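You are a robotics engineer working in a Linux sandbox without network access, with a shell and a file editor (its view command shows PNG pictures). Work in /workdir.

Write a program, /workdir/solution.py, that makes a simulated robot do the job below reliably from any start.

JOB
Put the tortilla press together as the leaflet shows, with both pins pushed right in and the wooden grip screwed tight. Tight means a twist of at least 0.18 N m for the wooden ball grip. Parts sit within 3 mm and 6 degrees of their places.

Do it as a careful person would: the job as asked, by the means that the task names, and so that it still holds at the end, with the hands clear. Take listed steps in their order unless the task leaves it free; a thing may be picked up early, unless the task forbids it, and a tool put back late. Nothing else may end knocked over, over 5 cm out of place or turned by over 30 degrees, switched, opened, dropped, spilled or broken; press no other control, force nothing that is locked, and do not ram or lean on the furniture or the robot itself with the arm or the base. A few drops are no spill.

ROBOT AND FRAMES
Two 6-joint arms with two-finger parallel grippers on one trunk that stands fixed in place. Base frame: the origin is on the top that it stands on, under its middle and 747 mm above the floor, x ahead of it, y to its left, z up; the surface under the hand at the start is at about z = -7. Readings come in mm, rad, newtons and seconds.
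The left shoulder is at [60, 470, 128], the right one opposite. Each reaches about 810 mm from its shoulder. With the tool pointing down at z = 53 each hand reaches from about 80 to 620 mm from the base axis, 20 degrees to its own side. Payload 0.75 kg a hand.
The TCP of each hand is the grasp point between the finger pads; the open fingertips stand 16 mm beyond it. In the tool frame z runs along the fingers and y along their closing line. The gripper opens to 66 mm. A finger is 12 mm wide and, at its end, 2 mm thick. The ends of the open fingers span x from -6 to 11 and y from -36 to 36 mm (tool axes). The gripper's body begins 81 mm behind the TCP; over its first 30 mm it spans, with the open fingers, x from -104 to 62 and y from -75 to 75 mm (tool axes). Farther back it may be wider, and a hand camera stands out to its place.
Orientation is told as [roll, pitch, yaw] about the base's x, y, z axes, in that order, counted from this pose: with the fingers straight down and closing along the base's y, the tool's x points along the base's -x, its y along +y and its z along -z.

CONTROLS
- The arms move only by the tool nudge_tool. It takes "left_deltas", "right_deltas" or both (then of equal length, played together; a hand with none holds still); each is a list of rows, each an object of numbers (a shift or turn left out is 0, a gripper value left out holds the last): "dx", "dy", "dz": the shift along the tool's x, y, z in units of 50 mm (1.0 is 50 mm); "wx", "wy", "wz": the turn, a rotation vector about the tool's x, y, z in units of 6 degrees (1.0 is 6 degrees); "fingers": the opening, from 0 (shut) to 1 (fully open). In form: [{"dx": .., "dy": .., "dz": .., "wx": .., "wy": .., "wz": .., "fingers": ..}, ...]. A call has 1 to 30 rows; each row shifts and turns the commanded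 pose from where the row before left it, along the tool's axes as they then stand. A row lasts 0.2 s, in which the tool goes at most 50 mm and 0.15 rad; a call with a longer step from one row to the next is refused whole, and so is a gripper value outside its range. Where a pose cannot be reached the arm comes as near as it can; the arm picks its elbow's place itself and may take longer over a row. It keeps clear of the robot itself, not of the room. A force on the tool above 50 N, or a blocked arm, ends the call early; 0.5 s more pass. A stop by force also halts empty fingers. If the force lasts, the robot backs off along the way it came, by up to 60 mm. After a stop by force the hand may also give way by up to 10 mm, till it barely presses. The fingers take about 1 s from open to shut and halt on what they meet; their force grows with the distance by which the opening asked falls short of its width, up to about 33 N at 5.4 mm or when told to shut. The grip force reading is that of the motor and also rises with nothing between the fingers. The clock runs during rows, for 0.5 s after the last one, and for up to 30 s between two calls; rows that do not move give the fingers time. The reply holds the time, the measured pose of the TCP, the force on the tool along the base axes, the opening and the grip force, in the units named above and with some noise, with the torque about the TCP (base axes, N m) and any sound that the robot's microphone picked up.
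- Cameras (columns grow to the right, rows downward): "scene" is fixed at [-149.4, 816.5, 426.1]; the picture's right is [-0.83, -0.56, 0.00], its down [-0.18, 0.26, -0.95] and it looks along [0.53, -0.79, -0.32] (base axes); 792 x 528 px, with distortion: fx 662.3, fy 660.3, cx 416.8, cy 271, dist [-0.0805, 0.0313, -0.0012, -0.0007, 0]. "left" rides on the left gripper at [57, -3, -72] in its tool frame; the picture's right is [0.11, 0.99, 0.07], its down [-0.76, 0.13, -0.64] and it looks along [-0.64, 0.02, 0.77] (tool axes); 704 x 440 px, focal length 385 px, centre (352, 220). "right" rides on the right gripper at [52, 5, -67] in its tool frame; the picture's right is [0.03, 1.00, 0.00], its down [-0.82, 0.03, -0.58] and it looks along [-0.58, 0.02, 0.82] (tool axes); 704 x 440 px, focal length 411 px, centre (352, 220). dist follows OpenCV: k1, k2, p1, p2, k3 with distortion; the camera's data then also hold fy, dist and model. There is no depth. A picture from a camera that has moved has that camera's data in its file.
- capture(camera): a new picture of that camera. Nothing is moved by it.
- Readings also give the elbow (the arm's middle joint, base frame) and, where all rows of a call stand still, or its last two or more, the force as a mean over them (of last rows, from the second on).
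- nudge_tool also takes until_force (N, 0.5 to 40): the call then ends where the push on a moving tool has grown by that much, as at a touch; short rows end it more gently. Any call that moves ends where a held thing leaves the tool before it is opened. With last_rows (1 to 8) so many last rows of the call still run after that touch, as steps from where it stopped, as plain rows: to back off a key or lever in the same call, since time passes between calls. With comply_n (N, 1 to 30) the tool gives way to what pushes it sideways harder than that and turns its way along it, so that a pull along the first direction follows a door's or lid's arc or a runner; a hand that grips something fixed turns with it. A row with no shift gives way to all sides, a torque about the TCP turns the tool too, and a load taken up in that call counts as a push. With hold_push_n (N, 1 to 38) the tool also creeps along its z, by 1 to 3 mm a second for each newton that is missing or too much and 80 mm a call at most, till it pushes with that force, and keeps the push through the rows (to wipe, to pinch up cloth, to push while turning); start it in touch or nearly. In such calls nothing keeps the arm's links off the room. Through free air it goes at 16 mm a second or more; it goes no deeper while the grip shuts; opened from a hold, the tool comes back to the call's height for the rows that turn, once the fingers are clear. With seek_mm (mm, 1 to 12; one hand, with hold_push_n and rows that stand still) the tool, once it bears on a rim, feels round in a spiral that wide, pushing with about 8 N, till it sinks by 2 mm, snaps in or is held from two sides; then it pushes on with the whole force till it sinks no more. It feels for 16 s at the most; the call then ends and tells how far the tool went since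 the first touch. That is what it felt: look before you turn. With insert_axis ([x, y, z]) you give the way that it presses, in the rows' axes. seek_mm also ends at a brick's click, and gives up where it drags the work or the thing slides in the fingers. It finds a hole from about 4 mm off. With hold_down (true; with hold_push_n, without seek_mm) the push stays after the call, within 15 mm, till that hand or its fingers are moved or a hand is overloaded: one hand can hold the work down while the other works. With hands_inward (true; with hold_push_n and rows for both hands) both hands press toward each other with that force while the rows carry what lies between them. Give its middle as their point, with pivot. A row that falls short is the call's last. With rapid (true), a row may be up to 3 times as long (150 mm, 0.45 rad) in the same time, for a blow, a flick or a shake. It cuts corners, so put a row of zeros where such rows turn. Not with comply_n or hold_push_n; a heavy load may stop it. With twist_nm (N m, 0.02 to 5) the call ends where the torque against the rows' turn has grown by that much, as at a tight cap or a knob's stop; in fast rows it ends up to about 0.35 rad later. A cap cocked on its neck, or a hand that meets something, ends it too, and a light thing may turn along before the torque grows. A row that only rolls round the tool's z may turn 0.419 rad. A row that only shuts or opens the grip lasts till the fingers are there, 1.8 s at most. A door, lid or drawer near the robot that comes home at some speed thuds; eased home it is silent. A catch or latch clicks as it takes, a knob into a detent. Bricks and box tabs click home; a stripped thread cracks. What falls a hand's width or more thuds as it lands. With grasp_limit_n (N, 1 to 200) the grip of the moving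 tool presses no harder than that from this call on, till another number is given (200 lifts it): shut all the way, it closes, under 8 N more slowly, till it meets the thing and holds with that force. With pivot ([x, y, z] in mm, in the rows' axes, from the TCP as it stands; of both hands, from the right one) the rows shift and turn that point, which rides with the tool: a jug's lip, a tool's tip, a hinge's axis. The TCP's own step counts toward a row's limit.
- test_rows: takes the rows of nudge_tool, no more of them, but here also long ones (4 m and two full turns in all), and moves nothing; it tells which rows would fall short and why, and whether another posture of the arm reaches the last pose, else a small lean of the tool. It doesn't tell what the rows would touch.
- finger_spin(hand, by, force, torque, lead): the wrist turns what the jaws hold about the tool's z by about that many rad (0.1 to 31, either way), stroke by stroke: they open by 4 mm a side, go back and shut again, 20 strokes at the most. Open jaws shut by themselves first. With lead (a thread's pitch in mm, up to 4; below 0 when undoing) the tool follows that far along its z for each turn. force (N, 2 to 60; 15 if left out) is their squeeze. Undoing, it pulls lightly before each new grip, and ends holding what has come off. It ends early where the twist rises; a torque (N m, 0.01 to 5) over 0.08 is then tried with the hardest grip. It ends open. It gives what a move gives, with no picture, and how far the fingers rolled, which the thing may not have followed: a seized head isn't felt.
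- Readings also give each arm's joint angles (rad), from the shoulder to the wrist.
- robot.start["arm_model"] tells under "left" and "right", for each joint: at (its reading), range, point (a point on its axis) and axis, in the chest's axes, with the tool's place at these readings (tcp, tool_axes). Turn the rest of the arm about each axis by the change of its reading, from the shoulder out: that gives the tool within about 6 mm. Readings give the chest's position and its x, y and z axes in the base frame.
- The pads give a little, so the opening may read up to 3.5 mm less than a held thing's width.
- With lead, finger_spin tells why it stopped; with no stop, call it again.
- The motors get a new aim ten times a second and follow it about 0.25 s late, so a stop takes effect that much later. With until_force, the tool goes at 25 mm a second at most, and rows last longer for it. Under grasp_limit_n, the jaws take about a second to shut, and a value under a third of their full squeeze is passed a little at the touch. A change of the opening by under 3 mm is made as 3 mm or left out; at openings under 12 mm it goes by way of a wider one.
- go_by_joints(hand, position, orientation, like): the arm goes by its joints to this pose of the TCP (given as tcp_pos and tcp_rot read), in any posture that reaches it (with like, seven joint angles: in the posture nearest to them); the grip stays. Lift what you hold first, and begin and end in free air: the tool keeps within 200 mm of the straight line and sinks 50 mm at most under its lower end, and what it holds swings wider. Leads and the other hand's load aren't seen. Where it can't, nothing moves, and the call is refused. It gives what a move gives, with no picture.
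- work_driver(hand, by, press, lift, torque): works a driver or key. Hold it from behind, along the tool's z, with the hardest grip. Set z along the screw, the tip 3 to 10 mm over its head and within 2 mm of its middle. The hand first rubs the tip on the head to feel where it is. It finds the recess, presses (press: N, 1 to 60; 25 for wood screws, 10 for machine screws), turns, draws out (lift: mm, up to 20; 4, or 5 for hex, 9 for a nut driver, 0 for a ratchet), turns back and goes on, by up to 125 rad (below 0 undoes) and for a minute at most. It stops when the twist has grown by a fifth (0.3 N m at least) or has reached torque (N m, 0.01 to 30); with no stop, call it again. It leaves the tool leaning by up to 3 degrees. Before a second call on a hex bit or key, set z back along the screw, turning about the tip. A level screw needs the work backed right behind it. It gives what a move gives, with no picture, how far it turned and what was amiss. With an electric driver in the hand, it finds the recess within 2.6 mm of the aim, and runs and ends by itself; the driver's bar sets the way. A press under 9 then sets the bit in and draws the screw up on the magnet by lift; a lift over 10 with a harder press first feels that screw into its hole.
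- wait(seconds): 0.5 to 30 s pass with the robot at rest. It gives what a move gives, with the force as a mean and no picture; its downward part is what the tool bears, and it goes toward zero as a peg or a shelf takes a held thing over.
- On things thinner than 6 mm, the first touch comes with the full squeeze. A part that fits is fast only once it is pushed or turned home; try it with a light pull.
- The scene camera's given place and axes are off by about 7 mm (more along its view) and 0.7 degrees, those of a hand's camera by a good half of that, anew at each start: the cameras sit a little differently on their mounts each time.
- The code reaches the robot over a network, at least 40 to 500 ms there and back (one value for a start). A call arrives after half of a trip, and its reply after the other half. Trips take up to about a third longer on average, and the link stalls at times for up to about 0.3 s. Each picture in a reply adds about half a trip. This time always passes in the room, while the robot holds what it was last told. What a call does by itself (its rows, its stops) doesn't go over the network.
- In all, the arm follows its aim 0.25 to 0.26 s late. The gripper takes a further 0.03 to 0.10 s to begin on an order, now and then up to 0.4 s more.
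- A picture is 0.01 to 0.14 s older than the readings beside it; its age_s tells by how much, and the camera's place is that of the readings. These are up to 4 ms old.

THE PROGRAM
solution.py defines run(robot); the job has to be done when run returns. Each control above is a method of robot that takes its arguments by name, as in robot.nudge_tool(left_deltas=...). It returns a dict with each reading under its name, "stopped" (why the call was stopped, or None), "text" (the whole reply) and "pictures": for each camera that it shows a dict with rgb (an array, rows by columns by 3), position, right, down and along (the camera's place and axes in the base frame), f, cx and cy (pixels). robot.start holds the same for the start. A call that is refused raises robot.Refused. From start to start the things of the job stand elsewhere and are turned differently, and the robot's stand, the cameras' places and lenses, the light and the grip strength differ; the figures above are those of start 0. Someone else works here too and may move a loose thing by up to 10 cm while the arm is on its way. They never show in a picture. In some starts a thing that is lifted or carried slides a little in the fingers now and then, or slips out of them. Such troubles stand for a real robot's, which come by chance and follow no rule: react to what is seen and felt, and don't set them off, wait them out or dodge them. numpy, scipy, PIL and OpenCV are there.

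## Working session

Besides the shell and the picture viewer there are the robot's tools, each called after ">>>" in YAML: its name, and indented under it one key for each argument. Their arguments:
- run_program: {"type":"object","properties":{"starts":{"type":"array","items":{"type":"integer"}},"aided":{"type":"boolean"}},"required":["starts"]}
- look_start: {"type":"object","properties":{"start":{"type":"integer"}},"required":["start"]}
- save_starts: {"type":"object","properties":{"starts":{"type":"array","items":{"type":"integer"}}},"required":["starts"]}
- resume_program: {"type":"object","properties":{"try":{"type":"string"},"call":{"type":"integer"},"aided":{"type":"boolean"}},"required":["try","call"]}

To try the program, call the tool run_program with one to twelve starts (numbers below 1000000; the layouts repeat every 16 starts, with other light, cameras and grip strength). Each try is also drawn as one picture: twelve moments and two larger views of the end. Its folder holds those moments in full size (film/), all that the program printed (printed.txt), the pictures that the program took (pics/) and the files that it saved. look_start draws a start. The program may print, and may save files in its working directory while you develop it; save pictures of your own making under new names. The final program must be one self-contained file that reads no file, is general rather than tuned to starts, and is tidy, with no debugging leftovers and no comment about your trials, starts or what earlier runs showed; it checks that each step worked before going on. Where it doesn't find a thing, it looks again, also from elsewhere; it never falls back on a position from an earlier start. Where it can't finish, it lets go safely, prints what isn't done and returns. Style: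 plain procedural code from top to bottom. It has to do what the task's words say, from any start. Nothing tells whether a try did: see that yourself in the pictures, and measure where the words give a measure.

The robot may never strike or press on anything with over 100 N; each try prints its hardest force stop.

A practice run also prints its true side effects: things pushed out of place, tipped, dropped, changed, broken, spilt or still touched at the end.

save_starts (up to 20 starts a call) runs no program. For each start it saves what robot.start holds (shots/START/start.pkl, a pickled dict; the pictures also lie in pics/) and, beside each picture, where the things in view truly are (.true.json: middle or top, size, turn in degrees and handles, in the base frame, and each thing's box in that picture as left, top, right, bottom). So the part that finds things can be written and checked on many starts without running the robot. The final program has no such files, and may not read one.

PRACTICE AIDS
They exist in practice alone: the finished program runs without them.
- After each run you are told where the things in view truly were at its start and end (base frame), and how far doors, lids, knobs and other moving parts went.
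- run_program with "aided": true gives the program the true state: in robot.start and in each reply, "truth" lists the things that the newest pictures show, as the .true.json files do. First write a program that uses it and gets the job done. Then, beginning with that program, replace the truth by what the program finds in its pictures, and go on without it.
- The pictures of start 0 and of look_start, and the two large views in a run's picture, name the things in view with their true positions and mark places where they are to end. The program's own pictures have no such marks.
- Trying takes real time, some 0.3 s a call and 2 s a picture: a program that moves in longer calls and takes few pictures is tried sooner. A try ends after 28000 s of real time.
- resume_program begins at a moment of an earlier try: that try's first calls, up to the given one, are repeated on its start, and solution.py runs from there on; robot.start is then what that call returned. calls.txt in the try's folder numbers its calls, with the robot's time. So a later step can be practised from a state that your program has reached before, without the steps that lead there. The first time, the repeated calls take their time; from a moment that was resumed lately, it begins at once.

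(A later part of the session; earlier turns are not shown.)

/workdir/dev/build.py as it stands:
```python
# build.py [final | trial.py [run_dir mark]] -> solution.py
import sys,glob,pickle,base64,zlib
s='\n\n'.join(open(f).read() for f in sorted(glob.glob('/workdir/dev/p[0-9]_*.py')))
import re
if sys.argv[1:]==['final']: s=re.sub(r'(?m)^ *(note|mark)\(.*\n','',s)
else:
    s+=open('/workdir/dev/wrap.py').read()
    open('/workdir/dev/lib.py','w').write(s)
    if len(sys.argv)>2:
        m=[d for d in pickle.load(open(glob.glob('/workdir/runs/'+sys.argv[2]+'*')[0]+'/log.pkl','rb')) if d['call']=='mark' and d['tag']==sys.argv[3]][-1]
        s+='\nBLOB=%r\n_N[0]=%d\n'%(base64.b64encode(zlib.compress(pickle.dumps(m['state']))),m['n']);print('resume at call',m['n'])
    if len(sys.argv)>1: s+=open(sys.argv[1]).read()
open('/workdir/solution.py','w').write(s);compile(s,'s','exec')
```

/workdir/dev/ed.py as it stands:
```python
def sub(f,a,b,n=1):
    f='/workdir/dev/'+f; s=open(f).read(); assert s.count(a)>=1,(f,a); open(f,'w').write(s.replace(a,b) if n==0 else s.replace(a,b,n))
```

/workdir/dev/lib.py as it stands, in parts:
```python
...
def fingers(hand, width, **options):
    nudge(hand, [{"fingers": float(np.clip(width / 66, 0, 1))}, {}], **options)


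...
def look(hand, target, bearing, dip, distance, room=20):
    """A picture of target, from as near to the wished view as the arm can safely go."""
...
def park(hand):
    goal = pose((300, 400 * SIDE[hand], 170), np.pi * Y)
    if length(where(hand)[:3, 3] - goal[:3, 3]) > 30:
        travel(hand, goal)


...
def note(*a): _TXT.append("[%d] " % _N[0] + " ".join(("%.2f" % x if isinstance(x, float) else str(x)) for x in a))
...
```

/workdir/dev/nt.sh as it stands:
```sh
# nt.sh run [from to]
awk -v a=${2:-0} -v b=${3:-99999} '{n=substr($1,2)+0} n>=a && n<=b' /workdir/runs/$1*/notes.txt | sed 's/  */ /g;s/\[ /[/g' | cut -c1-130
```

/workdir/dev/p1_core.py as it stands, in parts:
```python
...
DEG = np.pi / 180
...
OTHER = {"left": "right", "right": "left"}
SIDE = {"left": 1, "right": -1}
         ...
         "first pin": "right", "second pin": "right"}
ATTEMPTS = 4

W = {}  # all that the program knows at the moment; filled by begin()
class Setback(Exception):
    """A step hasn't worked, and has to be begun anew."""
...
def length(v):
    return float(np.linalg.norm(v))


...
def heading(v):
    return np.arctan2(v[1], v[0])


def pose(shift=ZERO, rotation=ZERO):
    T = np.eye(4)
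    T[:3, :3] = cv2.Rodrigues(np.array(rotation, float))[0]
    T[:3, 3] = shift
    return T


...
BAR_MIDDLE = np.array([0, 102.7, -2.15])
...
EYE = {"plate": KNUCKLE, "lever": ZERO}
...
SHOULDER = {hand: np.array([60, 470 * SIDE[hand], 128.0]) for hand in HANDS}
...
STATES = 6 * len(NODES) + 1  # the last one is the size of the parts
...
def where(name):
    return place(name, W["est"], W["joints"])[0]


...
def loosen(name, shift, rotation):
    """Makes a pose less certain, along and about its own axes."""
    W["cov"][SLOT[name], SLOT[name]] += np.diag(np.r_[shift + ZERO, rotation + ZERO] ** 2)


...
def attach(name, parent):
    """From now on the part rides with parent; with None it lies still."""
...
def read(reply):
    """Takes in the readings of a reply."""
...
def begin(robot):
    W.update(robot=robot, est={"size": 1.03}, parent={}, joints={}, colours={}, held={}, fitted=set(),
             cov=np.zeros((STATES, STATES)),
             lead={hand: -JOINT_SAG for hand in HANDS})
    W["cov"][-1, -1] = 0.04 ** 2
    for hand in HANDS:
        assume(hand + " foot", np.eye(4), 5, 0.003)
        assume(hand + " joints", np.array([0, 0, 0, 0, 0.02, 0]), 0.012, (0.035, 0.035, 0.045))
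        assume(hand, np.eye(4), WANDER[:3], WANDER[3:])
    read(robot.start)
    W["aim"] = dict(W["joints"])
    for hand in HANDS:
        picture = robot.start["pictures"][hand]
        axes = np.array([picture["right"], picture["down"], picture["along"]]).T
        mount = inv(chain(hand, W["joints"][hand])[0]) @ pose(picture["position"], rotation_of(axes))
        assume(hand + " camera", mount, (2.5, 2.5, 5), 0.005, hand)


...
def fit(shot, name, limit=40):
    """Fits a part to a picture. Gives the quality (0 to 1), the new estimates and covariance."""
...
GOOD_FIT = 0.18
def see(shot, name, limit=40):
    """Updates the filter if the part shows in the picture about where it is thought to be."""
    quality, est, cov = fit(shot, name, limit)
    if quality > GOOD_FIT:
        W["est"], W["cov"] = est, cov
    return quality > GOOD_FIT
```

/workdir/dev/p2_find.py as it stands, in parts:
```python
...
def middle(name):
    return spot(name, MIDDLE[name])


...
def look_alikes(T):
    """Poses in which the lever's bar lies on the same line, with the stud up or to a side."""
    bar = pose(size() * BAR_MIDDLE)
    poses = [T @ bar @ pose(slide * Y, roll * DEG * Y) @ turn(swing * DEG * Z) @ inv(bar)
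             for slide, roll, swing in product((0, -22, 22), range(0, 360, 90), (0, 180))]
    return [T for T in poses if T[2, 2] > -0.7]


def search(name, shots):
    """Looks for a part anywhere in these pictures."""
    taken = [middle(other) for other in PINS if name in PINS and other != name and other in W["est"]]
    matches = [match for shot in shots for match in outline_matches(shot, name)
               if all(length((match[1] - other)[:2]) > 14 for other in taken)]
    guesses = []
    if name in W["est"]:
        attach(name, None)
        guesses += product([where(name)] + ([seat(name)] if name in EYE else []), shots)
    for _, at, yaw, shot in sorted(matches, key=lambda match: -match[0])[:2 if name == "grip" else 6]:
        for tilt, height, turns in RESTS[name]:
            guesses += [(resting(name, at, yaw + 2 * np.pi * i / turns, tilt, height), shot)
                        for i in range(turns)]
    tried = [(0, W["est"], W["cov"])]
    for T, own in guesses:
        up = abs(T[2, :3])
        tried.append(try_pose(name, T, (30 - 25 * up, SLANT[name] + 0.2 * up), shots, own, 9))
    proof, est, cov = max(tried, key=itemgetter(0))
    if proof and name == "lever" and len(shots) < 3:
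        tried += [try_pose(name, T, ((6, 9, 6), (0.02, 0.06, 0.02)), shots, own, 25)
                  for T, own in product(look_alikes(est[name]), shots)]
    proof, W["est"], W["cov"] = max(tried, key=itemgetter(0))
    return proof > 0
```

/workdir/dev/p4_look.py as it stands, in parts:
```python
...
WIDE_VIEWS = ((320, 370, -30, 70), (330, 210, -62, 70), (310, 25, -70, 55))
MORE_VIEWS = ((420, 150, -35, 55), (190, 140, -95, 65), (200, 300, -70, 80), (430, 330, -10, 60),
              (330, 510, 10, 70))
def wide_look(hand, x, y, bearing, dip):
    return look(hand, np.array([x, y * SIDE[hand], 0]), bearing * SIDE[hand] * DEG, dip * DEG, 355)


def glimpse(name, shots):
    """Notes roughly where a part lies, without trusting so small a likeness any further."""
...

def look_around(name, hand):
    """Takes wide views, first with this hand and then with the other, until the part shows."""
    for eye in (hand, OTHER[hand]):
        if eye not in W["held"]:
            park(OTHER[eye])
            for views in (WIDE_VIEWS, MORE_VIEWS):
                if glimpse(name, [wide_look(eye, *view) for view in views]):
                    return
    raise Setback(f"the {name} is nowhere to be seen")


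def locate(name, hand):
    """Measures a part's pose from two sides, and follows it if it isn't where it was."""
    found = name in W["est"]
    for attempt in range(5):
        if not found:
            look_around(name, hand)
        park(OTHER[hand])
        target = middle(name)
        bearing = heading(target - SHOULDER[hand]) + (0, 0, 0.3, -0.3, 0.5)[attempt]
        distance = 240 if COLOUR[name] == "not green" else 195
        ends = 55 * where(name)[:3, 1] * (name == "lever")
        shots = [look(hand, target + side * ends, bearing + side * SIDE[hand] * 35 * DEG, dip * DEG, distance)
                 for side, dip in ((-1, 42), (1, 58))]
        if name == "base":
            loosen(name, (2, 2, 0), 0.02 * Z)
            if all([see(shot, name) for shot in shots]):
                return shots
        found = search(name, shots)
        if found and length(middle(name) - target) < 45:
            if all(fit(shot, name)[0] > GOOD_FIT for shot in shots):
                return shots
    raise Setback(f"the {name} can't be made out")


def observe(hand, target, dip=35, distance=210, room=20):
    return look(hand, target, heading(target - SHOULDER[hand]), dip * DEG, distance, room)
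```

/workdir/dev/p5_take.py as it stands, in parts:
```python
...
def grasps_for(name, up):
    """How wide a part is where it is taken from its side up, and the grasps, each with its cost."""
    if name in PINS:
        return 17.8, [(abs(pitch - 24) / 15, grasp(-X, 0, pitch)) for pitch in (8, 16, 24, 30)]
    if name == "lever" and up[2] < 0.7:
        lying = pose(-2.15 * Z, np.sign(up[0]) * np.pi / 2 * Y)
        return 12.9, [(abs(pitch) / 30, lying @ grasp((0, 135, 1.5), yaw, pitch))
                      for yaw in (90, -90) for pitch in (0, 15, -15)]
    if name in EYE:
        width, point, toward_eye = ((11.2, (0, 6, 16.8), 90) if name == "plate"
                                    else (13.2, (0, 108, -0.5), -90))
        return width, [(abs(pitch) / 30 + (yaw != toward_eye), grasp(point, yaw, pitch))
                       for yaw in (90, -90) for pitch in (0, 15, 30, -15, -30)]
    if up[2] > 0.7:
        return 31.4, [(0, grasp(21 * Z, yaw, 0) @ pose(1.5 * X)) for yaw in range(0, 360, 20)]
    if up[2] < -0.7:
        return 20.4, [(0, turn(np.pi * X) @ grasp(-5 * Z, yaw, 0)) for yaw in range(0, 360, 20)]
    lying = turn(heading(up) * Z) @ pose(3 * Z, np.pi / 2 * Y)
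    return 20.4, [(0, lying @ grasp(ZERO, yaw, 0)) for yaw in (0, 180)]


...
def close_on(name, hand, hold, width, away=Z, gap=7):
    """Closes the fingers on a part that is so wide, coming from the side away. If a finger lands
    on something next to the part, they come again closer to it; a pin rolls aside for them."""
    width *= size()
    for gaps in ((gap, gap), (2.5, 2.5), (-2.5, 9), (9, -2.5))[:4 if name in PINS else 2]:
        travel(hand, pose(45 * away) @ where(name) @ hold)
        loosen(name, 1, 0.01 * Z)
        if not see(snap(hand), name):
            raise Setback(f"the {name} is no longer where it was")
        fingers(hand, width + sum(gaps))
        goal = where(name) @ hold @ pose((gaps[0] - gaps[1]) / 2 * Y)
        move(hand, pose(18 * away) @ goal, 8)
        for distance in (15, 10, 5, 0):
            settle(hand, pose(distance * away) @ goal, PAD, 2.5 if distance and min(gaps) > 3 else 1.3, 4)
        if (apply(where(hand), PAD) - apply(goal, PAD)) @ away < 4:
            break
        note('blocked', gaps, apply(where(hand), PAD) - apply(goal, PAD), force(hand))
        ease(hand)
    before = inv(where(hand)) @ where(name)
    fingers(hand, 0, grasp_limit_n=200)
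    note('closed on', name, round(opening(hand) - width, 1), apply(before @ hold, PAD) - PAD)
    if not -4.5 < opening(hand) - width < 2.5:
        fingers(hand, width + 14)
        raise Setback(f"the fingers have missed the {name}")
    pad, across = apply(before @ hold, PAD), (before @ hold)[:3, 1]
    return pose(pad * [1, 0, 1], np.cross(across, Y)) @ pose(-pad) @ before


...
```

View /tmp/m.png

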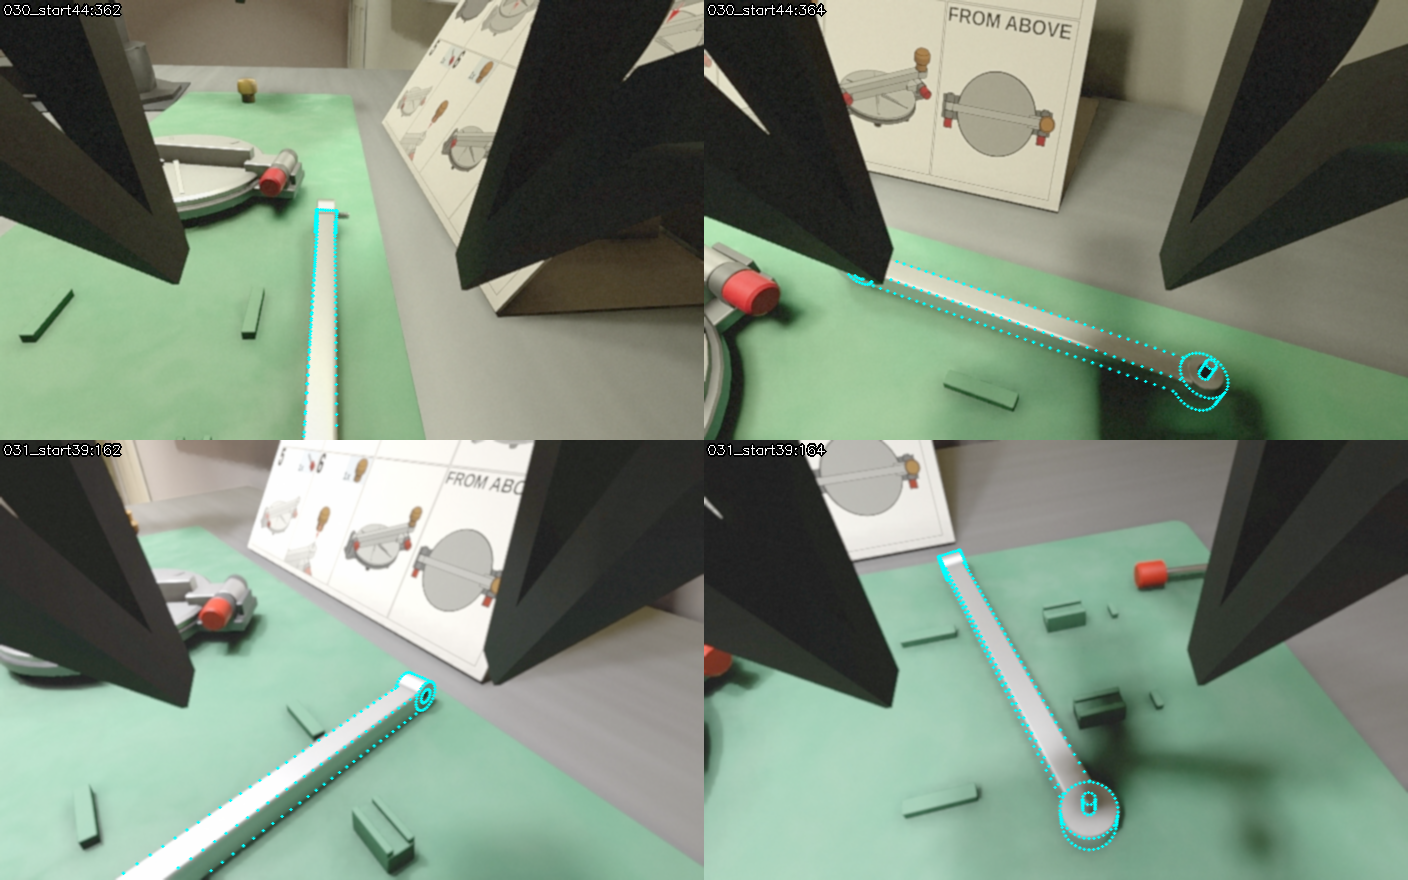

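```bash
cd /workdir/dev; cat > /tmp/e.py <<'E'
import sys;sys.path.insert(0,'/workdir/dev')
from ed import sub
s=open('/workdir/dev/p4_look.py').read()
i=s.index('def look_around'); j=s.index('def observe')
s=s[:i]+'''def look_around(name, hand):
    """Takes wide views until the part shows. Each call goes on with other views than the last."""
    rounds = list(product((hand, OTHER[hand]), (WIDE_VIEWS, MORE_VIEWS)))
    for _ in rounds:
        eye, views = rounds[W["rounds"] % len(rounds)]
        W["rounds"] += 1
        if eye not in W["held"]:
            park(OTHER[eye])
            if glimpse(name, [wide_look(eye, *view) for view in views]):
                return
    raise Setback(f"the {name} is nowhere to be seen")


def locate(name, hand):
    """Measures a part's pose from two sides, and follows it if it isn't where it was."""
    found = name in W["est"]
    for attempt in range(6):
        if not found:
            look_around(name, hand)
        park(OTHER[hand])
        target = middle(name)
        bearing = heading(target - SHOULDER[hand]) + (0, 0.3, 0, -0.3, 0, 0.5)[attempt]
        distance = 240 if name in ("base", "plate") else 195
        shots = [look(hand, target + end * side * where(name)[:3, 1], bearing + side * SIDE[hand] * 35 * DEG,
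                      dip * DEG, distance)
                 for side, dip in ((-1, 42), (1, 58)) for end in ((-85, 85) if name == "lever" else (0,))]
        if name == "base":
            loosen(name, (2, 2, 0), 0.02 * Z)
        found = (name == "base" and all([see(shot, name) for shot in shots])) or search(name, shots, True)
        note('located', name, found, middle(name) - target, where(name)[2, :3], [round(fit(shot, name)[0], 2) for shot in shots])
        if found and length(middle(name) - target) < 45:
            if np.mean([fit(shot, name)[0] > GOOD_FIT for shot in shots]) > 0.7:
                W["rounds"] = 0
                return shots
            found = attempt % 2 == 0
    raise Setback(f"the {name} can't be made out")


'''+s[j:]
open('/workdir/dev/p4_look.py','w').write(s)
sub('p2_find.py','def search(name, shots):','def search(name, shots, close=False):')
sub('p2_find.py','if proof and name == "lever" and len(shots) < 3:','if proof and close and name == "lever":')
sub('p2_find.py','product(look_alikes(est[name]), shots)','product(look_alikes(est[name]), (shots[0], shots[2]))')
sub('p2_find.py','''    if name in W["est"]:
        attach(name, None)
''','''    if name in W["est"]:
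''')
sub('p1_core.py','cov=np.zeros((STATES, STATES)),\n             lead','cov=np.zeros((STATES, STATES)), rounds=0, lead')
sub('p5_take.py','''        fingers(hand, width + 14)
        raise Setback(f"the fingers have missed''','''        fingers(hand, width + 14)
        if name in EYE and name not in W["fitted"]:
            del W["est"][name]
        raise Setback(f"the fingers have missed''')
sub('p5_take.py','lying = pose(-2.15 * Z,','lying = pose(BAR_MIDDLE * Z,')
sub('p1_core.py','ATTEMPTS = 4','ATTEMPTS = 7')
E
python3 /tmp/e.py; python3 build.py; grep -n "rounds" p1_core.py
```

```text
371:             cov=np.zeros((STATES, STATES)), rounds=0, lead={hand: -JOINT_SAG for hand in HANDS})
```

>>> run_program:
  starts: [44,33,34,35,36,37]
  aided: true

```text
start 44: the program ran to its end; ended at 990 s after 570 calls; force stops 0; side effects: none; picture: runs/032_start44/film.png
truly, at the start (base frame, mm): tortilla press base middle [275.0, -2.0, 39.0], turned 5.0 degrees; press top plate middle [355.0, 244.0, 19.0], turned -6.0 degrees; hinge pin middle [288.0, -336.0, 15.0], turned -176.0 degrees; press lever middle [412.0, -130.0, 19.0], turned -8.0 degrees; hinge pin middle [342.0, -271.0, 15.0], turned 23.0 degrees; wooden ball grip middle [293.0, 379.0, 25.0], turned -1.0 degrees
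truly, at the end (base frame, mm): tortilla press base middle [251.0, 47.0, 39.0], turned -107.0 degrees; press top plate middle [264.0, 44.0, 40.0], turned -107.0 degrees; hinge pin middle [151.0, 67.0, 62.0], turned -106.0 degrees; press lever middle [256.0, 46.0, 65.0], turned -107.0 degrees; hinge pin middle [344.0, 7.0, 36.0], turned -107.0 degrees; wooden ball grip middle [354.0, 17.0, 86.0], turned 112.0 degrees; green drying board middle [281.0, 37.0, 9.0], turned -97.0 degrees; tortilla press leaflet middle [576.0, 48.0, 130.0], turned -94.0 degrees
Setback: the first pin is no longer where it was.
Setback: the first pin isn't right in.
The tortilla press is put together.

start 33: the program ran to its end; ended at 938 s after 499 calls; force stops 0; side effects: none; picture: runs/032_start33/film.png
truly, at the start (base frame, mm): tortilla press base middle [342.0, 61.0, 35.0], turned -89.0 degrees; press top plate middle [329.0, 295.0, 16.0], turned -134.0 degrees; hinge pin middle [370.0, -180.0, 12.0], turned -102.0 degrees; press lever middle [360.0, -86.0, 22.0], turned -88.0 degrees; hinge pin middle [476.0, -208.0, 12.0], turned -14.0 degrees; wooden ball grip middle [470.0, 315.0, 21.0], turned 127.0 degrees; green drying board middle [352.0, 77.0, 6.0], turned -88.0 degrees; tortilla press leaflet middle [622.0, 91.0, 126.0], turned -88.0 degrees
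truly, at the end (base frame, mm): tortilla press base middle [310.0, 52.0, 35.0], turned -96.0 degrees; press top plate middle [324.0, 52.0, 35.0], turned -96.0 degrees; hinge pin middle [406.0, 32.0, 32.0], turned -96.0 degrees; press lever middle [316.0, 52.0, 60.0], turned -96.0 degrees; hinge pin middle [212.0, 52.0, 57.0], turned -96.0 degrees; wooden ball grip middle [414.0, 42.0, 80.0], turned -39.0 degrees; green drying board middle [352.0, 78.0, 6.0], turned -88.0 degrees; tortilla press leaflet middle [622.0, 91.0, 126.0], turned -88.0 degrees
Setback: the second pin is no longer where it was.
The tortilla press is put together.

start 34: the program ran to its end; ended at 1004 s after 647 calls; force stops 0; side effects: none; picture: runs/032_start34/film.png
truly, at the start (base frame, mm): tortilla press base middle [255.0, 41.0, 40.0], turned -100.0 degrees; press top plate middle [318.0, 270.0, 21.0], turned 157.0 degrees; hinge pin middle [173.0, -305.0, 17.0], turned 46.0 degrees; press lever middle [256.0, -132.0, 26.0], turned -62.0 degrees; hinge pin middle [313.0, -302.0, 17.0], turned -2.0 degrees; wooden ball grip middle [414.0, 377.0, 26.0], turned -169.0 degrees; green drying board middle [264.0, 46.0, 11.0], turned -101.0 degrees; tortilla press leaflet middle [525.0, -15.0, 131.0], turned -102.0 degrees
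truly, at the end (base frame, mm): tortilla press base middle [247.0, 64.0, 40.0], turned -110.0 degrees; press top plate middle [260.0, 59.0, 41.0], turned -110.0 degrees; hinge pin middle [151.0, 89.0, 63.0], turned -111.0 degrees; press lever middle [253.0, 63.0, 66.0], turned -110.0 degrees; hinge pin middle [336.0, 20.0, 37.0], turned -111.0 degrees; wooden ball grip middle [347.0, 28.0, 86.0], turned 149.0 degrees; green drying board middle [264.0, 47.0, 11.0], turned -101.0 degrees
Setback: the plate has slipped from the fingers.
Setback: the grip doesn't screw tight.
Setback: the grip doesn't screw tight.
Setback: the first pin isn't right in.
The tortilla press is put together.

start 35: the program ran to its end; ended at 1351 s after 825 calls; force stops 0; side effects: none; picture: runs/032_start35/film.png
truly, at the start (base frame, mm): tortilla press base middle [298.0, 19.0, 40.0], turned -122.0 degrees; press top plate middle [347.0, 230.0, 20.0], turned -166.0 degrees; hinge pin middle [232.0, -181.0, 16.0], turned 133.0 degrees; press lever middle [280.0, -108.0, 25.0], turned -123.0 degrees; hinge pin middle [337.0, -256.0, 17.0], turned -49.0 degrees; wooden ball grip middle [472.0, 235.0, 26.0], turned 23.0 degrees; green drying board middle [305.0, 46.0, 10.0], turned -103.0 degrees; tortilla press leaflet middle [579.0, -2.0, 130.0], turned -106.0 degrees
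truly, at the end (base frame, mm): tortilla press base middle [274.0, -41.0, 40.0], turned -134.0 degrees; press top plate middle [285.0, -50.0, 41.0], turned -134.0 degrees; hinge pin middle [191.0, 22.0, 64.0], turned -135.0 degrees; press lever middle [271.0, -52.0, 68.0], turned -139.0 degrees; wooden ball grip middle [340.0, -131.0, 88.0], turned 93.0 degrees; green drying board middle [305.0, 47.0, 10.0], turned -102.0 degrees
Setback: the first pin isn't right in.
Setback: the first pin doesn't go through its hinge.
Setback: the plate has shifted.
Setback: the fingers have missed the plate.
Setback: the fingers have missed the plate.
Setback: the fingers have missed the plate.
Setback: the fingers have missed the plate.
Not fitted: plate, first pin.

start 36: the program ran to its end; ended at 1346 s after 790 calls; force stops 1, the hardest at 50 N; side effects: none; picture: runs/032_start36/film.png
truly, at the start (base frame, mm): tortilla press base middle [313.0, 49.0, 42.0], turned -98.0 degrees; press top plate middle [385.0, 271.0, 22.0], turned -33.0 degrees; hinge pin middle [311.0, -321.0, 18.0], turned 162.0 degrees; press lever middle [328.0, -120.0, 28.0], turned 93.0 degrees; hinge pin middle [339.0, -253.0, 18.0], turned -116.0 degrees; wooden ball grip middle [425.0, 436.0, 27.0], turned -163.0 degrees; green drying board middle [320.0, 64.0, 11.0], turned -90.0 degrees; tortilla press leaflet middle [592.0, 85.0, 131.0], turned -89.0 degrees
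truly, at the end (base frame, mm): tortilla press base middle [419.0, 64.0, 42.0], turned 1.0 degrees; press top plate middle [415.0, 78.0, 43.0], turned -2.0 degrees; hinge pin middle [432.0, -41.0, 66.0], turned 2.0 degrees; press lever middle [413.0, 69.0, 70.0], turned 4.0 degrees; hinge pin middle [430.0, 168.0, 39.0], turned -1.0 degrees; wooden ball grip middle [407.0, 175.0, 91.0], turned 96.0 degrees; green drying board middle [358.0, -108.0, 11.0], turned -92.0 degrees; tortilla press leaflet middle [608.0, 81.0, 131.0], turned -92.0 degrees
Setback: the plate has slipped from the fingers.
Setback: the lever doesn't go between its ears.
Setback: the lever has slipped from the fingers.
Setback: the grip doesn't screw tight.
Setback: the base is nowhere to be seen.
Setback: the grip is no longer where it was.
Setback: the fingers have missed the lever.
Not fitted: grip.

start 37: the program ran to its end; ended at 756 s after 502 calls; force stops 0; side effects: none; picture: runs/032_start37/film.png
truly, at the start (base frame, mm): tortilla press base middle [249.0, -53.0, 37.0], turned -72.0 degrees; press top plate middle [214.0, 124.0, 19.0], turned -81.0 degrees; hinge pin middle [279.0, -338.0, 15.0], turned 7.0 degrees; press lever middle [308.0, -218.0, 25.0], turned 109.0 degrees; hinge pin middle [413.0, -383.0, 15.0], turned 49.0 degrees; wooden ball grip middle [205.0, 316.0, 24.0], turned 22.0 degrees; window sash middle [610.0, 599.0, 572.0], turned to 0.0 degrees (shut 0.0, open 80.0)
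truly, at the end (base frame, mm): tortilla press base middle [200.0, 11.0, 37.0], turned -109.0 degrees; press top plate middle [214.0, 7.0, 38.0], turned -109.0 degrees; hinge pin middle [107.0, 31.0, 60.0], turned -108.0 degrees; press lever middle [206.0, 9.0, 63.0], turned -108.0 degrees; hinge pin middle [288.0, -29.0, 34.0], turned -109.0 degrees; wooden ball grip middle [298.0, -21.0, 82.0], turned -165.0 degrees; green drying board middle [254.0, -46.0, 9.0], turned -76.0 degrees
truly, parts that move: window sash turns from 0 (shut) to 80 (open) degrees: 0 at the start, 0 to 0 on the way, 0 at the end
The tortilla press is put together.
```

```bash
cd /workdir/dev; sh nt.sh 032_start36 | grep -v "push \[" | grep -v "located base" | cut -c1-110
```

```text
[23] == base known t=58
[27] located plate True [1.4 -2.2 -1.6] [-0. 0. 1.] [0.46, 0.48]
[40] closed on plate 0.50 [-0.9 2.3 2. ]
[41] ! stopped in row 5 (left hand): the held thing left the tool; the commanded pose is now the measured one
[41] == setback t=87
[53] == base known t=108
[59] located plate True [-2.2 0.3 -28.1] [0. -0. 1.] [0.5, 0.46]
[72] closed on plate 0.50 [-0.3 1.3 1.4]
[74] == plate held t=143
[81] not seen 81 base 0.00
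[92] not seen 92 base 0.00
[92] between [-0. -1.1 9.4]
[97] lies plate True [-0.3 -0.3 0.6] [-0.3 -0.9 -1.6]
[97] == plate t=170
[106] located lever True [-1. 9.2 -0.5] [0. 0. 1.] [0.54, 0.58, 0.33, 0.39]
[106] slide [313.8 50.3 -98.6] 64 ('left', -102, 8, array([283.8, 70.3]), -114) 14
[116] closed on base 1.60 [-0.4 0.3 1.1]
[137] lies plate True [0.5 0.1 0.5] [-0. -0.5 -3.2]
[137] slid [286.6 72.4 -114.4]
[141] located first pin True [-8.6 4.6 1.2] [0. -0. 1.] [0.39, 0.29]
[150] closed on first pin -1.30 [-0.4 0.4 0.7]
[152] == first pin held t=278
[170] entered [4.1 0.1 1.6]
[194] checked first pin [-0.5 0.3 0.5]
[194] == first pin t=322
[202] located lever True [-0.2 0.3 0. ] [0. 0. 1.] [0.55, 0.6, 0.37, 0.44]
[202] slide [288.4 73.1 -113.8] 41 ('left', -102, 8, array([288.4, 43.1]), -94) 5
[213] closed on base 1.50 [0.4 0.3 0.9]
[234] lies plate True [-0.1 0. 0.5] [0. -0.5 -2.9]
[234] slid [284.3 45.8 -93.7]
[242] located lever True [3.1 1.1 0.8] [0. 0. 1.] [0.55, 0.6, 0.41, 0.43]
[252] closed on lever 1.20 [-0.5 -0.6 -0.5]
[254] == lever held t=442
[259] not seen 259 base 0.00
[276] not seen 276 base 0.00
[276] between [-2.4 0.1 15.5]
[288] not seen 288 base 0.00
[288] between [2.7 6.8 19.2]
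[297] not seen 297 base 0.00
[297] between [-2.3 0.3 12. ]
[314] not seen 314 base 0.00
[314] between [-0.2 0.2 20.9]
[321] not seen 321 base 0.00
[321] between [0.2 0.4 20.7]
[329] not seen 329 base 0.00
[329] between [-2. 0.5 15.7]
[329] == setback t=530
[350] lies plate True [-0.5 0.1 0.5] [0.1 -0.4 -2.8]
[350] == base known t=571
[360] located lever True [0.4 -0.6 -8.6] [0. 0. 1.] [0.54, 0.59, 0.43, 0.44]
[370] closed on lever 1.10 [0.3 -0.6 -0.9]
[372] == lever held t=619
[373] ! stopped in row 8 (right hand): the held thing left the tool; the commanded pose is now the measured on
[373] == setback t=622
[386] lies plate True [-0.2 0.1 0.4] [0.1 -0.4 -2.9]
[386] == base known t=645
[394] located lever True [-1.6 -12.8 -44.8] [0. 0. 1.] [0.47, 0.54, 0.33, 0.56]
[402] located lever True [0.3 0.6 -0.6] [0. 0.1 1. ] [0.52, 0.56, 0.43, 0.47]
[413] closed on lever 1.10 [0.9 0.7 0.3]
[415] == lever held t=713
[430] not seen 430 base 0.00
[430] between [-1.3 -0.3 9.3]
[435] lies lever True [0.8 0.3 0.5] [-0.2 0. 0. ]
[435] == lever t=738
[441] located second pin True [-0.6 4. 2.5] [0. -0. 1.] [0.43, 0.46]
[451] closed on second pin -1.40 [1.2 -0.5 0.8]
[453] == second pin held t=771
[473] entered [3.9 0.2 1. ]
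[497] checked second pin [-0.3 0.1 0.3]
[497] == second pin t=818
[502] lies plate True [-0.7 0.1 0.7] [0.1 -0.4 -2.7]
[502] lies lever True [0.2 -0.6 0.4] [-0.2 -0.6 -0.1]
[506] located grip True [10.1 -4.3 1.6] [-0. -0. 1.] [0.45, 0.4]
[517] closed on grip -1.30 [1.2 -0.3 0.5]
[519] == grip held t=859
[524] not seen 523 grip 0.00
[524] not seen 523 base 0.00
[524] not seen 523 lever 0.00
[528] not seen 527 grip 0.00
[528] not seen 527 base 0.00
[528] not seen 527 lever 0.00
[539] not seen 538 grip 0.00
[539] not seen 538 base 0.00
[539] not seen 538 lever 0.00
[539] on stud [-0.2 -0.3 3.3] [1.7 -2.1] [1.4 0.8 33. ]
[539] == on stud t=881
[544] not seen 544 base 0.00
[544] not seen 544 lever 0.00
[544] not seen 544 grip 0.00
[545] not seen 545 base 0.11
[545] stroke True [-0.9 -0.1 0.8] [289. 47.2 -94.5]
[561] not seen 561 base 0.00
[561] not seen 561 lever 0.00
[561] not seen 561 grip 0.00
[562] not seen 562 base 0.16
[562] stroke True [-0.8 0.1 0.5] [288.8 47.3 -94.4]
[573] not seen 573 base 0.00
[573] not seen 573 lever 0.00
[573] not seen 573 grip 0.00
[574] not seen 574 base 0.14
[574] stroke True [-0.8 -0. -0.5] [288.4 47.3 -94.4]
[585] twist 17 0.06 0.04
[590] twist 24 0.01 0.04
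[593] not seen 593 base 0.00
[593] not seen 593 lever 0.00
[593] not seen 593 grip 0.00
[594] not seen 594 base 0.17
[594] stroke True [-0.7 0.2 -2.4] [288.7 47.1 -94.4]
[604] twist 17 0.06 0.04
[609] twist 24 0.05 0.04
[612] not seen 612 base 0.00
[612] not seen 612 lever 0.00
[612] not seen 612 grip 0.00
[613] not seen 613 base 0.13
[613] stroke True [-0.9 0.3 -2.8] [288.9 46.8 -94.4]
[618] ! stopped in row 10 (left hand): the torque grew by the amount asked; the commanded pose is now the meas
[623] twist 17 0.20 0.04
[628] twist 24 0.26 0.04
[633] twist 200 0.51 0.04
[636] not seen 636 base 0.00
[636] not seen 636 lever 0.00
[636] not seen 636 grip 0.00
[637] not seen 637 base 0.14
[637] == setback t=1034
[647] lies plate True [-0.7 0.2 0.7] [0.1 -0.4 -2.6]
[647] lies lever True [-0.2 -0.1 0.1] [0.1 -0.9 -1.3]
[647] == base known t=1053
[651] lies plate True [-0.6 0.1 0.7] [0.1 -0.4 -2.7]
[651] lies lever True [-0.4 -0.6 0.2] [0.2 -0.9 -1.4]
[655] located grip True [1. -0.1 0.5] [-0. 0. 1.] [0.44, 0.37]
[669] closed on grip -1.30 [-0.8 -0.4 3. ]
[671] == grip held t=1095
[676] not seen 675 base 0.00
[676] not seen 675 lever 0.13
[676] not seen 676 lever 0.12
[681] not seen 679 base 0.01
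[681] not seen 681 base 0.07
[697] == setback t=1146
[703] ! stopped in row 4 (left hand): the arm was blocked (hand on something outside); the commanded pose is n
[707] ! stopped in row 12 (left hand): the arm was blocked (hand on something outside); the commanded pose is 
[716] not seen 714 base 0.08
[716] not seen 716 base 0.08
[720] not seen 718 base 0.09
[720] not seen 720 base 0.08
[720] lies plate True [0. -0.1 0.8] [0.1 -0.4 -3.3]
[720] lies lever True [-0.5 -0.3 0.4] [-0.1 -0.9 5.5]
[720] == base known t=1208
[726] lies plate True [-0.5 0.1 1.2] [0.1 -0.3 -3. ]
[726] lies lever True [-0. -0.3 0.2] [-0. -0.8 5.6]
[730] located grip True [-29.5 -33. -49.8] [-1. -0. 0.3] [0.0, 0.65]
[734] located grip True [4.4 -0.7 5.5] [-0.9 -0. 0.4] [0.27, 0.31]
[741] ! stopped in row 5 (left hand): the force on the tool passed its limit at 50 N (the readings are from af
[750] blocked (7, 7) [1.4 0.1 84.5] [7.2 -1. 22.4]
[754] not seen 754 grip 0.18
[754] == setback t=1278
[765] lies plate True [0.4 0.4 1.2] [0.1 -0.3 -3.3]
[765] lies lever True [-0.4 0.4 0.2] [-0.1 -0.8 3.2]
[765] == base known t=1301
[770] lies plate True [0.7 0.2 0.9] [0.1 -0.3 -3.3]
[770] lies lever True [-1.2 -0.1 0.5] [-0. -0.8 2.9]
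[770] slide [422.7 62.6 0.5] 459 ('left', 75, 2, array([378.9, 51.7]), 18) 280
[783] closed on lever 6.80 [0.7 1.3 -1. ]
[784] == setback t=1336
[790] == end t=1346
[790] cpu 148 s
```

View /workdir/runs/032_start36/film.png

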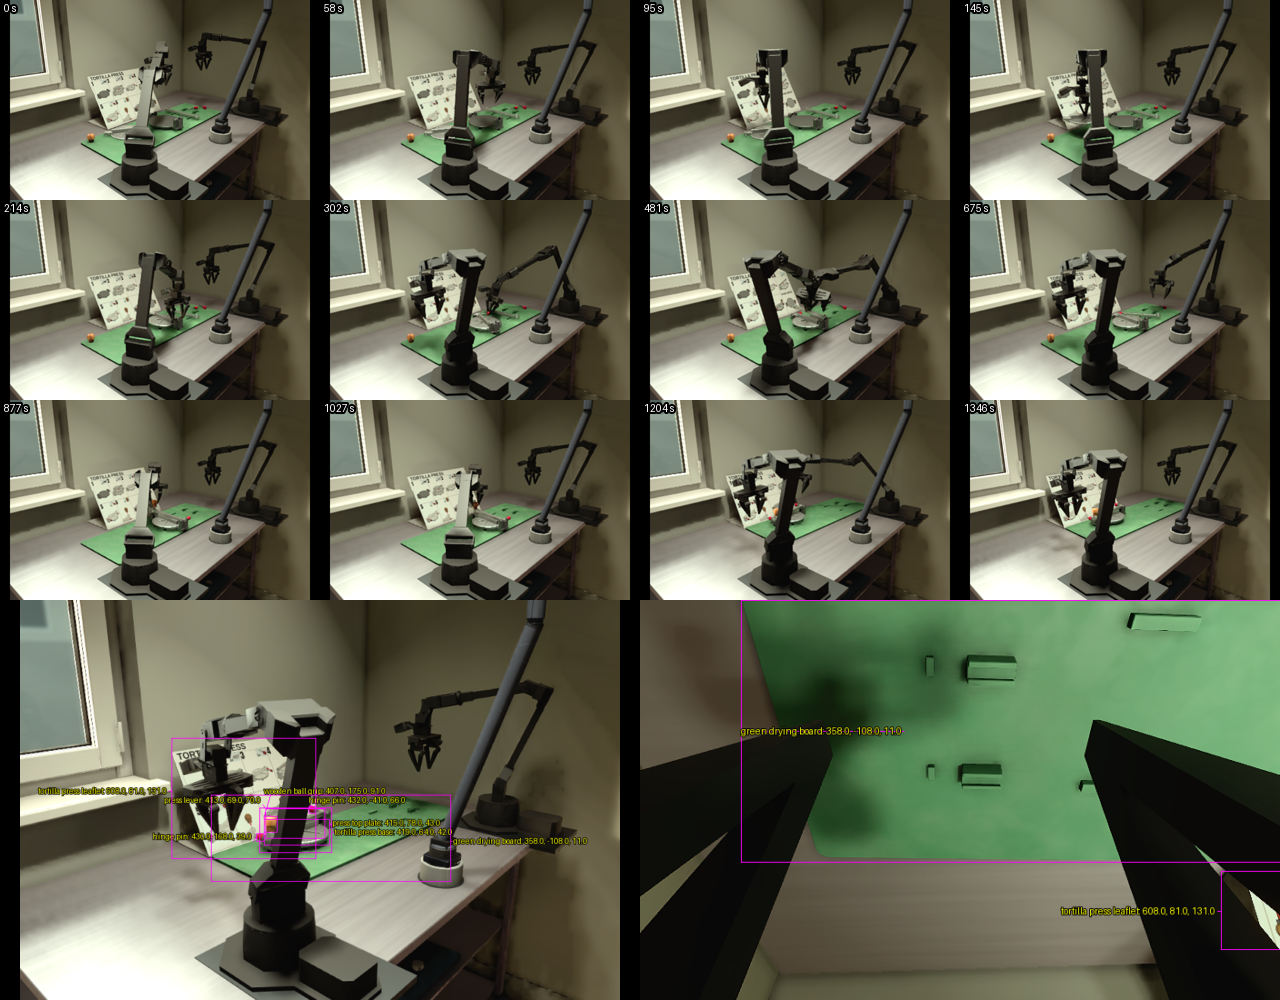

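```bash
cd /workdir/dev; sh nt.sh 032_start35 0 760| grep -v "located base" | grep -v "not seen.*base 0.00" | grep -v "lies\|closed on\|held t" | cut -c1-100
```

```text
[23] == base known t=55
[27] located plate True [6.3 -1.7 -0.6] [-0. -0. 1.] [0.44, 0.57]
[52] between [1.9 -1.2 12.5]
[64] == plate t=108
[69] located first pin True [3.3 6.2 -3.7] [0. -0. 1.] [0.26, 0.32]
[96] entered [3.7 0.6 0.6]
[98] push [-42.7 0.2 -0.7] 13 [294.9 18.3 -122.1]
[100] push [-42. 0.2 -0.1] 9 [296.8 20.3 -120.9]
[102] push [-40.9 -0. -0.3] 12 [298.9 22.6 -118.9]
[102] hold down [-37.1 46.7 31.8] 17
[108] held [-37. 47.7 33.5] [1.5 -1.6 30.4]
[111] push [-37.8 0.1 0.5] 14 [298.8 22.7 -118.6]
[113] push [-33.6 0.1 1.9] 15 [298.9 22.7 -118.6]
[115] push [-28. 0.3 0.9] 16 [298.9 22.8 -118.5]
[117] push [-19.6 0.2 -0.3] 14 [298.9 22.7 -118.6]
[119] push [-11.6 0.1 -0.6] 15 [298.9 22.7 -118.6]
[121] push [-4.5 0.1 -0.6] 17 [298.7 22.4 -118.6]
[123] push [0.8 -0.3 -1.5] 20 [298.7 22.5 -118.5]
[125] push [1. -0.5 -2.7] 25 [298.7 22.6 -118.5]
[134] checked first pin [-0.5 0.5 0.3]
[134] == first pin t=204
[142] located lever True [2.4 -2.4 2. ] [-0. 0. 1.] [0.47, 0.5, 0.42, 0.49]
[142] slide [302.1 21.2 -118.8] 27 ('left', -101, 8, array([262.1, 31.2]), -109) 9
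[175] slid [262.3 32.9 -108.4]
[175] slide [262.3 32.9 -108.4] 3 None 3
[183] located lever True [-0.7 -0.9 0.4] [-0. 0. 1.] [0.48, 0.49, 0.41, 0.5]
[206] between [-0.4 0.6 7.8]
[216] == lever t=347
[222] located second pin True [0.5 5.4 -4.2] [-0. -0. 1.] [0.27, 0.28]
[249] entered [4.3 0.4 0.6]
[251] push [-42.1 0.1 0.6] 11 [263.7 34.1 -108.8]
[253] push [-39.1 0.2 0.3] 13 [263.7 34.7 -109.6]
[255] push [-38.6 0.1 0.5] 10 [264.1 36.8 -110.9]
[255] hold down [-37.2 -46.7 31.9] 15
[261] held [-33.5 -48.6 34.3] [-0.6 2.2 37.3]
[264] push [-34.8 0.1 1. ] 13 [264.2 37.1 -111. ]
[266] push [-31.2 0.1 0.9] 15 [264.4 37.1 -111.2]
[268] push [-26.4 0.1 0.6] 15 [264.3 37.1 -111.2]
[270] push [-19.1 0.3 0.8] 14 [264.5 37. -111.2]
[272] push [-11.9 0.3 0.7] 15 [264.5 37.2 -111.2]
[274] push [-5.6 0.6 1.8] 14 [264.2 37.1 -111.1]
[276] push [-0.5 -0.2 1.1] 25 [264.4 37.4 -111.2]
[278] push [-0.5 -0. 1. ] 28 [264.1 37.4 -111.6]
[288] checked second pin [-0.4 0.1 0. ]
[288] == second pin t=449
[294] slide [263.6 37.3 -112.1] 22 ('left', 72, 7, array([272.6, 54.8]), -103) 0
[326] slid [274. 51. -104.3]
[331] located grip True [5.6 -2.7 1.1] [-0. -0. 1.] [0.41, 0.38]
[360] on stud [0.1 -0. 4. ] [0.6 1.3] [1.1 -0.3 32.1]
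[360] == on stud t=562
[365] stroke True [0.1 -0.1 3.4] [275.6 51.5 -104.3]
[377] stroke True [0.1 0. 2.6] [275.8 51.5 -104.2]
[383] stroke True [0.1 -0.1 1.4] [275.9 51.5 -104.3]
[389] stroke True [0.5 -0.2 0.3] [275.8 51.3 -104.3]
[392] ! stopped in row 22 (left hand): the torque grew by the amount asked; the commanded pose is no
[397] twist 17 0.23 0.04
[402] twist 24 0.30 0.04
[405] stroke False [0.7 -0.5 -0.5] [275.3 51.2 -104.3]
[406] == grip t=654
[411] in line plate 1.27
[411] in line lever -14.04
[433] in line plate 1.24
[433] in line lever -0.24
[435] checked first pin [-1.8 -0.3 0.5]
[437] checked first pin [-2. -0.4 0.5]
[437] == setback t=714
[446] == base known t=730
[456] located lever True [0.4 -0.4 -0.2] [0.1 0. 1. ] [0.49, 0.44, 0.32, 0.24]
[456] slide [273.9 51.4 -104.1] 180 None 180
[461] located first pin True [-0.2 -0.9 0.9] [0.1 0. 1. ] [0.42, 0.29]
[476] push [-4.1 2.5 6.3] 8 [273.9 51.3 -104.1]
[478] push [0.8 0. 2.2] 10 [273.8 54.3 -104.7]
[480] push [-2. -1.4 1.5] 12 [273.9 53.8 -102.8]
[482] push [-2.5 -1.2 1.7] 11 [275. 56.5 -101.3]
[482] hold down [-37.1 46.7 31.8] 18
[489] held [-37.6 46.1 33.6] [0.6 -2.3 26.6]
[492] push [-2.4 -0.4 1.5] 18 [274.8 56.7 -100.9]
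[494] push [-1.4 -0.8 1. ] 24 [276.1 56.8 -100.2]
[496] push [0.7 -1.5 1.2] 25 [276.1 56.8 -100.2]
[498] push [2. -2.3 0.7] 27 [276.1 56.8 -100.2]
[500] push [2.2 -2.6 0.8] 27 [276.1 56.8 -100.2]
[527] entered [3.2 -0.4 3. ]
[529] push [-44.3 -0.5 3. ] 13 [278.7 58.5 -98.3]
[531] push [-43.8 -0.7 2.5] 12 [279.4 60.6 -97. ]
[531] hold down [-37.1 46.7 31.8] 20
[537] held [-35.7 48.1 35. ] [-1.4 -1.2 32.1]
[540] push [-42.6 -0.5 2.4] 13 [279.7 61.1 -96.7]
[542] push [-39.2 -0.4 2.5] 16 [279.7 60.8 -96.6]
[544] push [-33.6 -0.4 1.9] 15 [279.6 60.2 -96.7]
[546] push [-28.4 -0.3 1. ] 17 [279.8 60.2 -96.8]
[548] push [-21.9 -0.5 0.5] 17 [279.7 60.5 -96.7]
[550] push [-13.1 -0.6 -0.3] 19 [279.7 59.9 -96.6]
[552] push [-4.9 -0.9 0.5] 20 [279.7 60.3 -97. ]
[554] push [0.8 -1.3 -0.5] 25 [279.7 60.3 -97. ]
[556] push [1.2 -1.6 -1.9] 27 [279.7 60.3 -97. ]
[558] push [1.6 -2.3 -1.7] 8 [279.7 60.3 -97. ]
[560] push [2.6 -2.6 -2. ] 30 [279.7 60.3 -97. ]
[570] == setback t=908
[586] == base known t=937
[594] located lever True [0.7 -1.8 -0.4] [0. -0. 1.] [0.51, 0.47, 0.26, 0.17]
[594] slide [279.9 60.1 -96.2] 203 ('left', 68, 8, array([259.9, -49.9]), -136) 149
[626] == setback t=1018
[635] not seen 633 lever 0.03
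[635] not seen 635 lever 0.03
[635] == base known t=1034
[639] located plate True [0.6 0.2 1.3] [0. -0. 1.] [0.36, 0.38]
[650] blocked (7, 7) [0.7 0.8 28.4] [4.4 7.4 14.1]
[660] blocked (2.5, 2.5) [1.5 0.3 28.6] [1.3 1.6 18.5]
[663] == setback t=1078
[673] not seen 671 lever 0.05
[673] not seen 673 lever 0.03
[673] == base known t=1096
[685] located plate True [-3.9 3.9 21.7] [0. -0. 1.] [0.27, 0.32]
[695] blocked (7, 7) [-0.6 2.4 28. ] [2.8 8. 13.5]
[716] blocked (2.5, 2.5) [-1.7 0.7 28.5] [-5.1 2.7 12.2]
[719] == setback t=1166
[730] not seen 728 base 0.17
[734] not seen 732 base 0.18
[734] not seen 732 lever 0.03
[734] not seen 734 lever 0.02
[734] == base known t=1196
[746] located plate True [-6.6 5.7 22.1] [0. -0. 1.] [0.25, 0.33]
[756] blocked (7, 7) [0.4 1.2 28.8] [1.1 7. 15.4]
```

```bash
cd /workdir/dev; for s in 44 34 33 37; do sh nt.sh 032_start$s | grep "checked\|in line plate" | tr '\n' ';' ; echo; done; python3 rp.py 3 032_start35:134,435,437
```

```text
[241] checked first pin [-0.5 0.2 0.4];[375] checked second pin [-0.4 -0. -0. ];[478] in line plate 1.38;[502] in line plate -3.46;[523] in line plate 0.07;[525] checked first pin [-2. 0.2 0.4];[527] checked first pin [-2.1 0.3 0.5];[561] checked first pin [-0.5 0.2 0.2];[565] in line plate -0.31;[567] checked first pin [-0.6 0.2 0.2];[569] checked second pin [-0.6 -0.2 -0.1];
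[212] checked first pin [-0.4 -0.1 0.5];[330] checked second pin [-0.5 -0.2 -0.1];[569] in line plate 1.64;[596] in line plate 1.61;[598] checked first pin [-1.7 -0.1 0.5];[600] checked first pin [-1.9 -0.2 0.8];[638] checked first pin [-0.6 0.1 0.6];[642] in line plate 0.64;[644] checked first pin [-0.6 0.1 0.5];[646] checked second pin [-0.4 0.1 0.1];
[161] checked first pin [-0.3 0.4 0.6];[355] checked second pin [-0.5 -0.2 0.1];[472] in line plate -2.22;[494] in line plate -1.03;[496] checked first pin [-0.6 0.1 0.6];[498] checked second pin [-0.3 -0.1 0. ];
[171] checked first pin [-0.6 -0.2 0.4];[327] checked second pin [-0.4 -0.1 0.2];[476] in line plate -0.20;[497] in line plate -0.07;[499] checked first pin [-0.6 -0.1 0.4];[501] checked second pin [-0.4 0.1 0.4];
```

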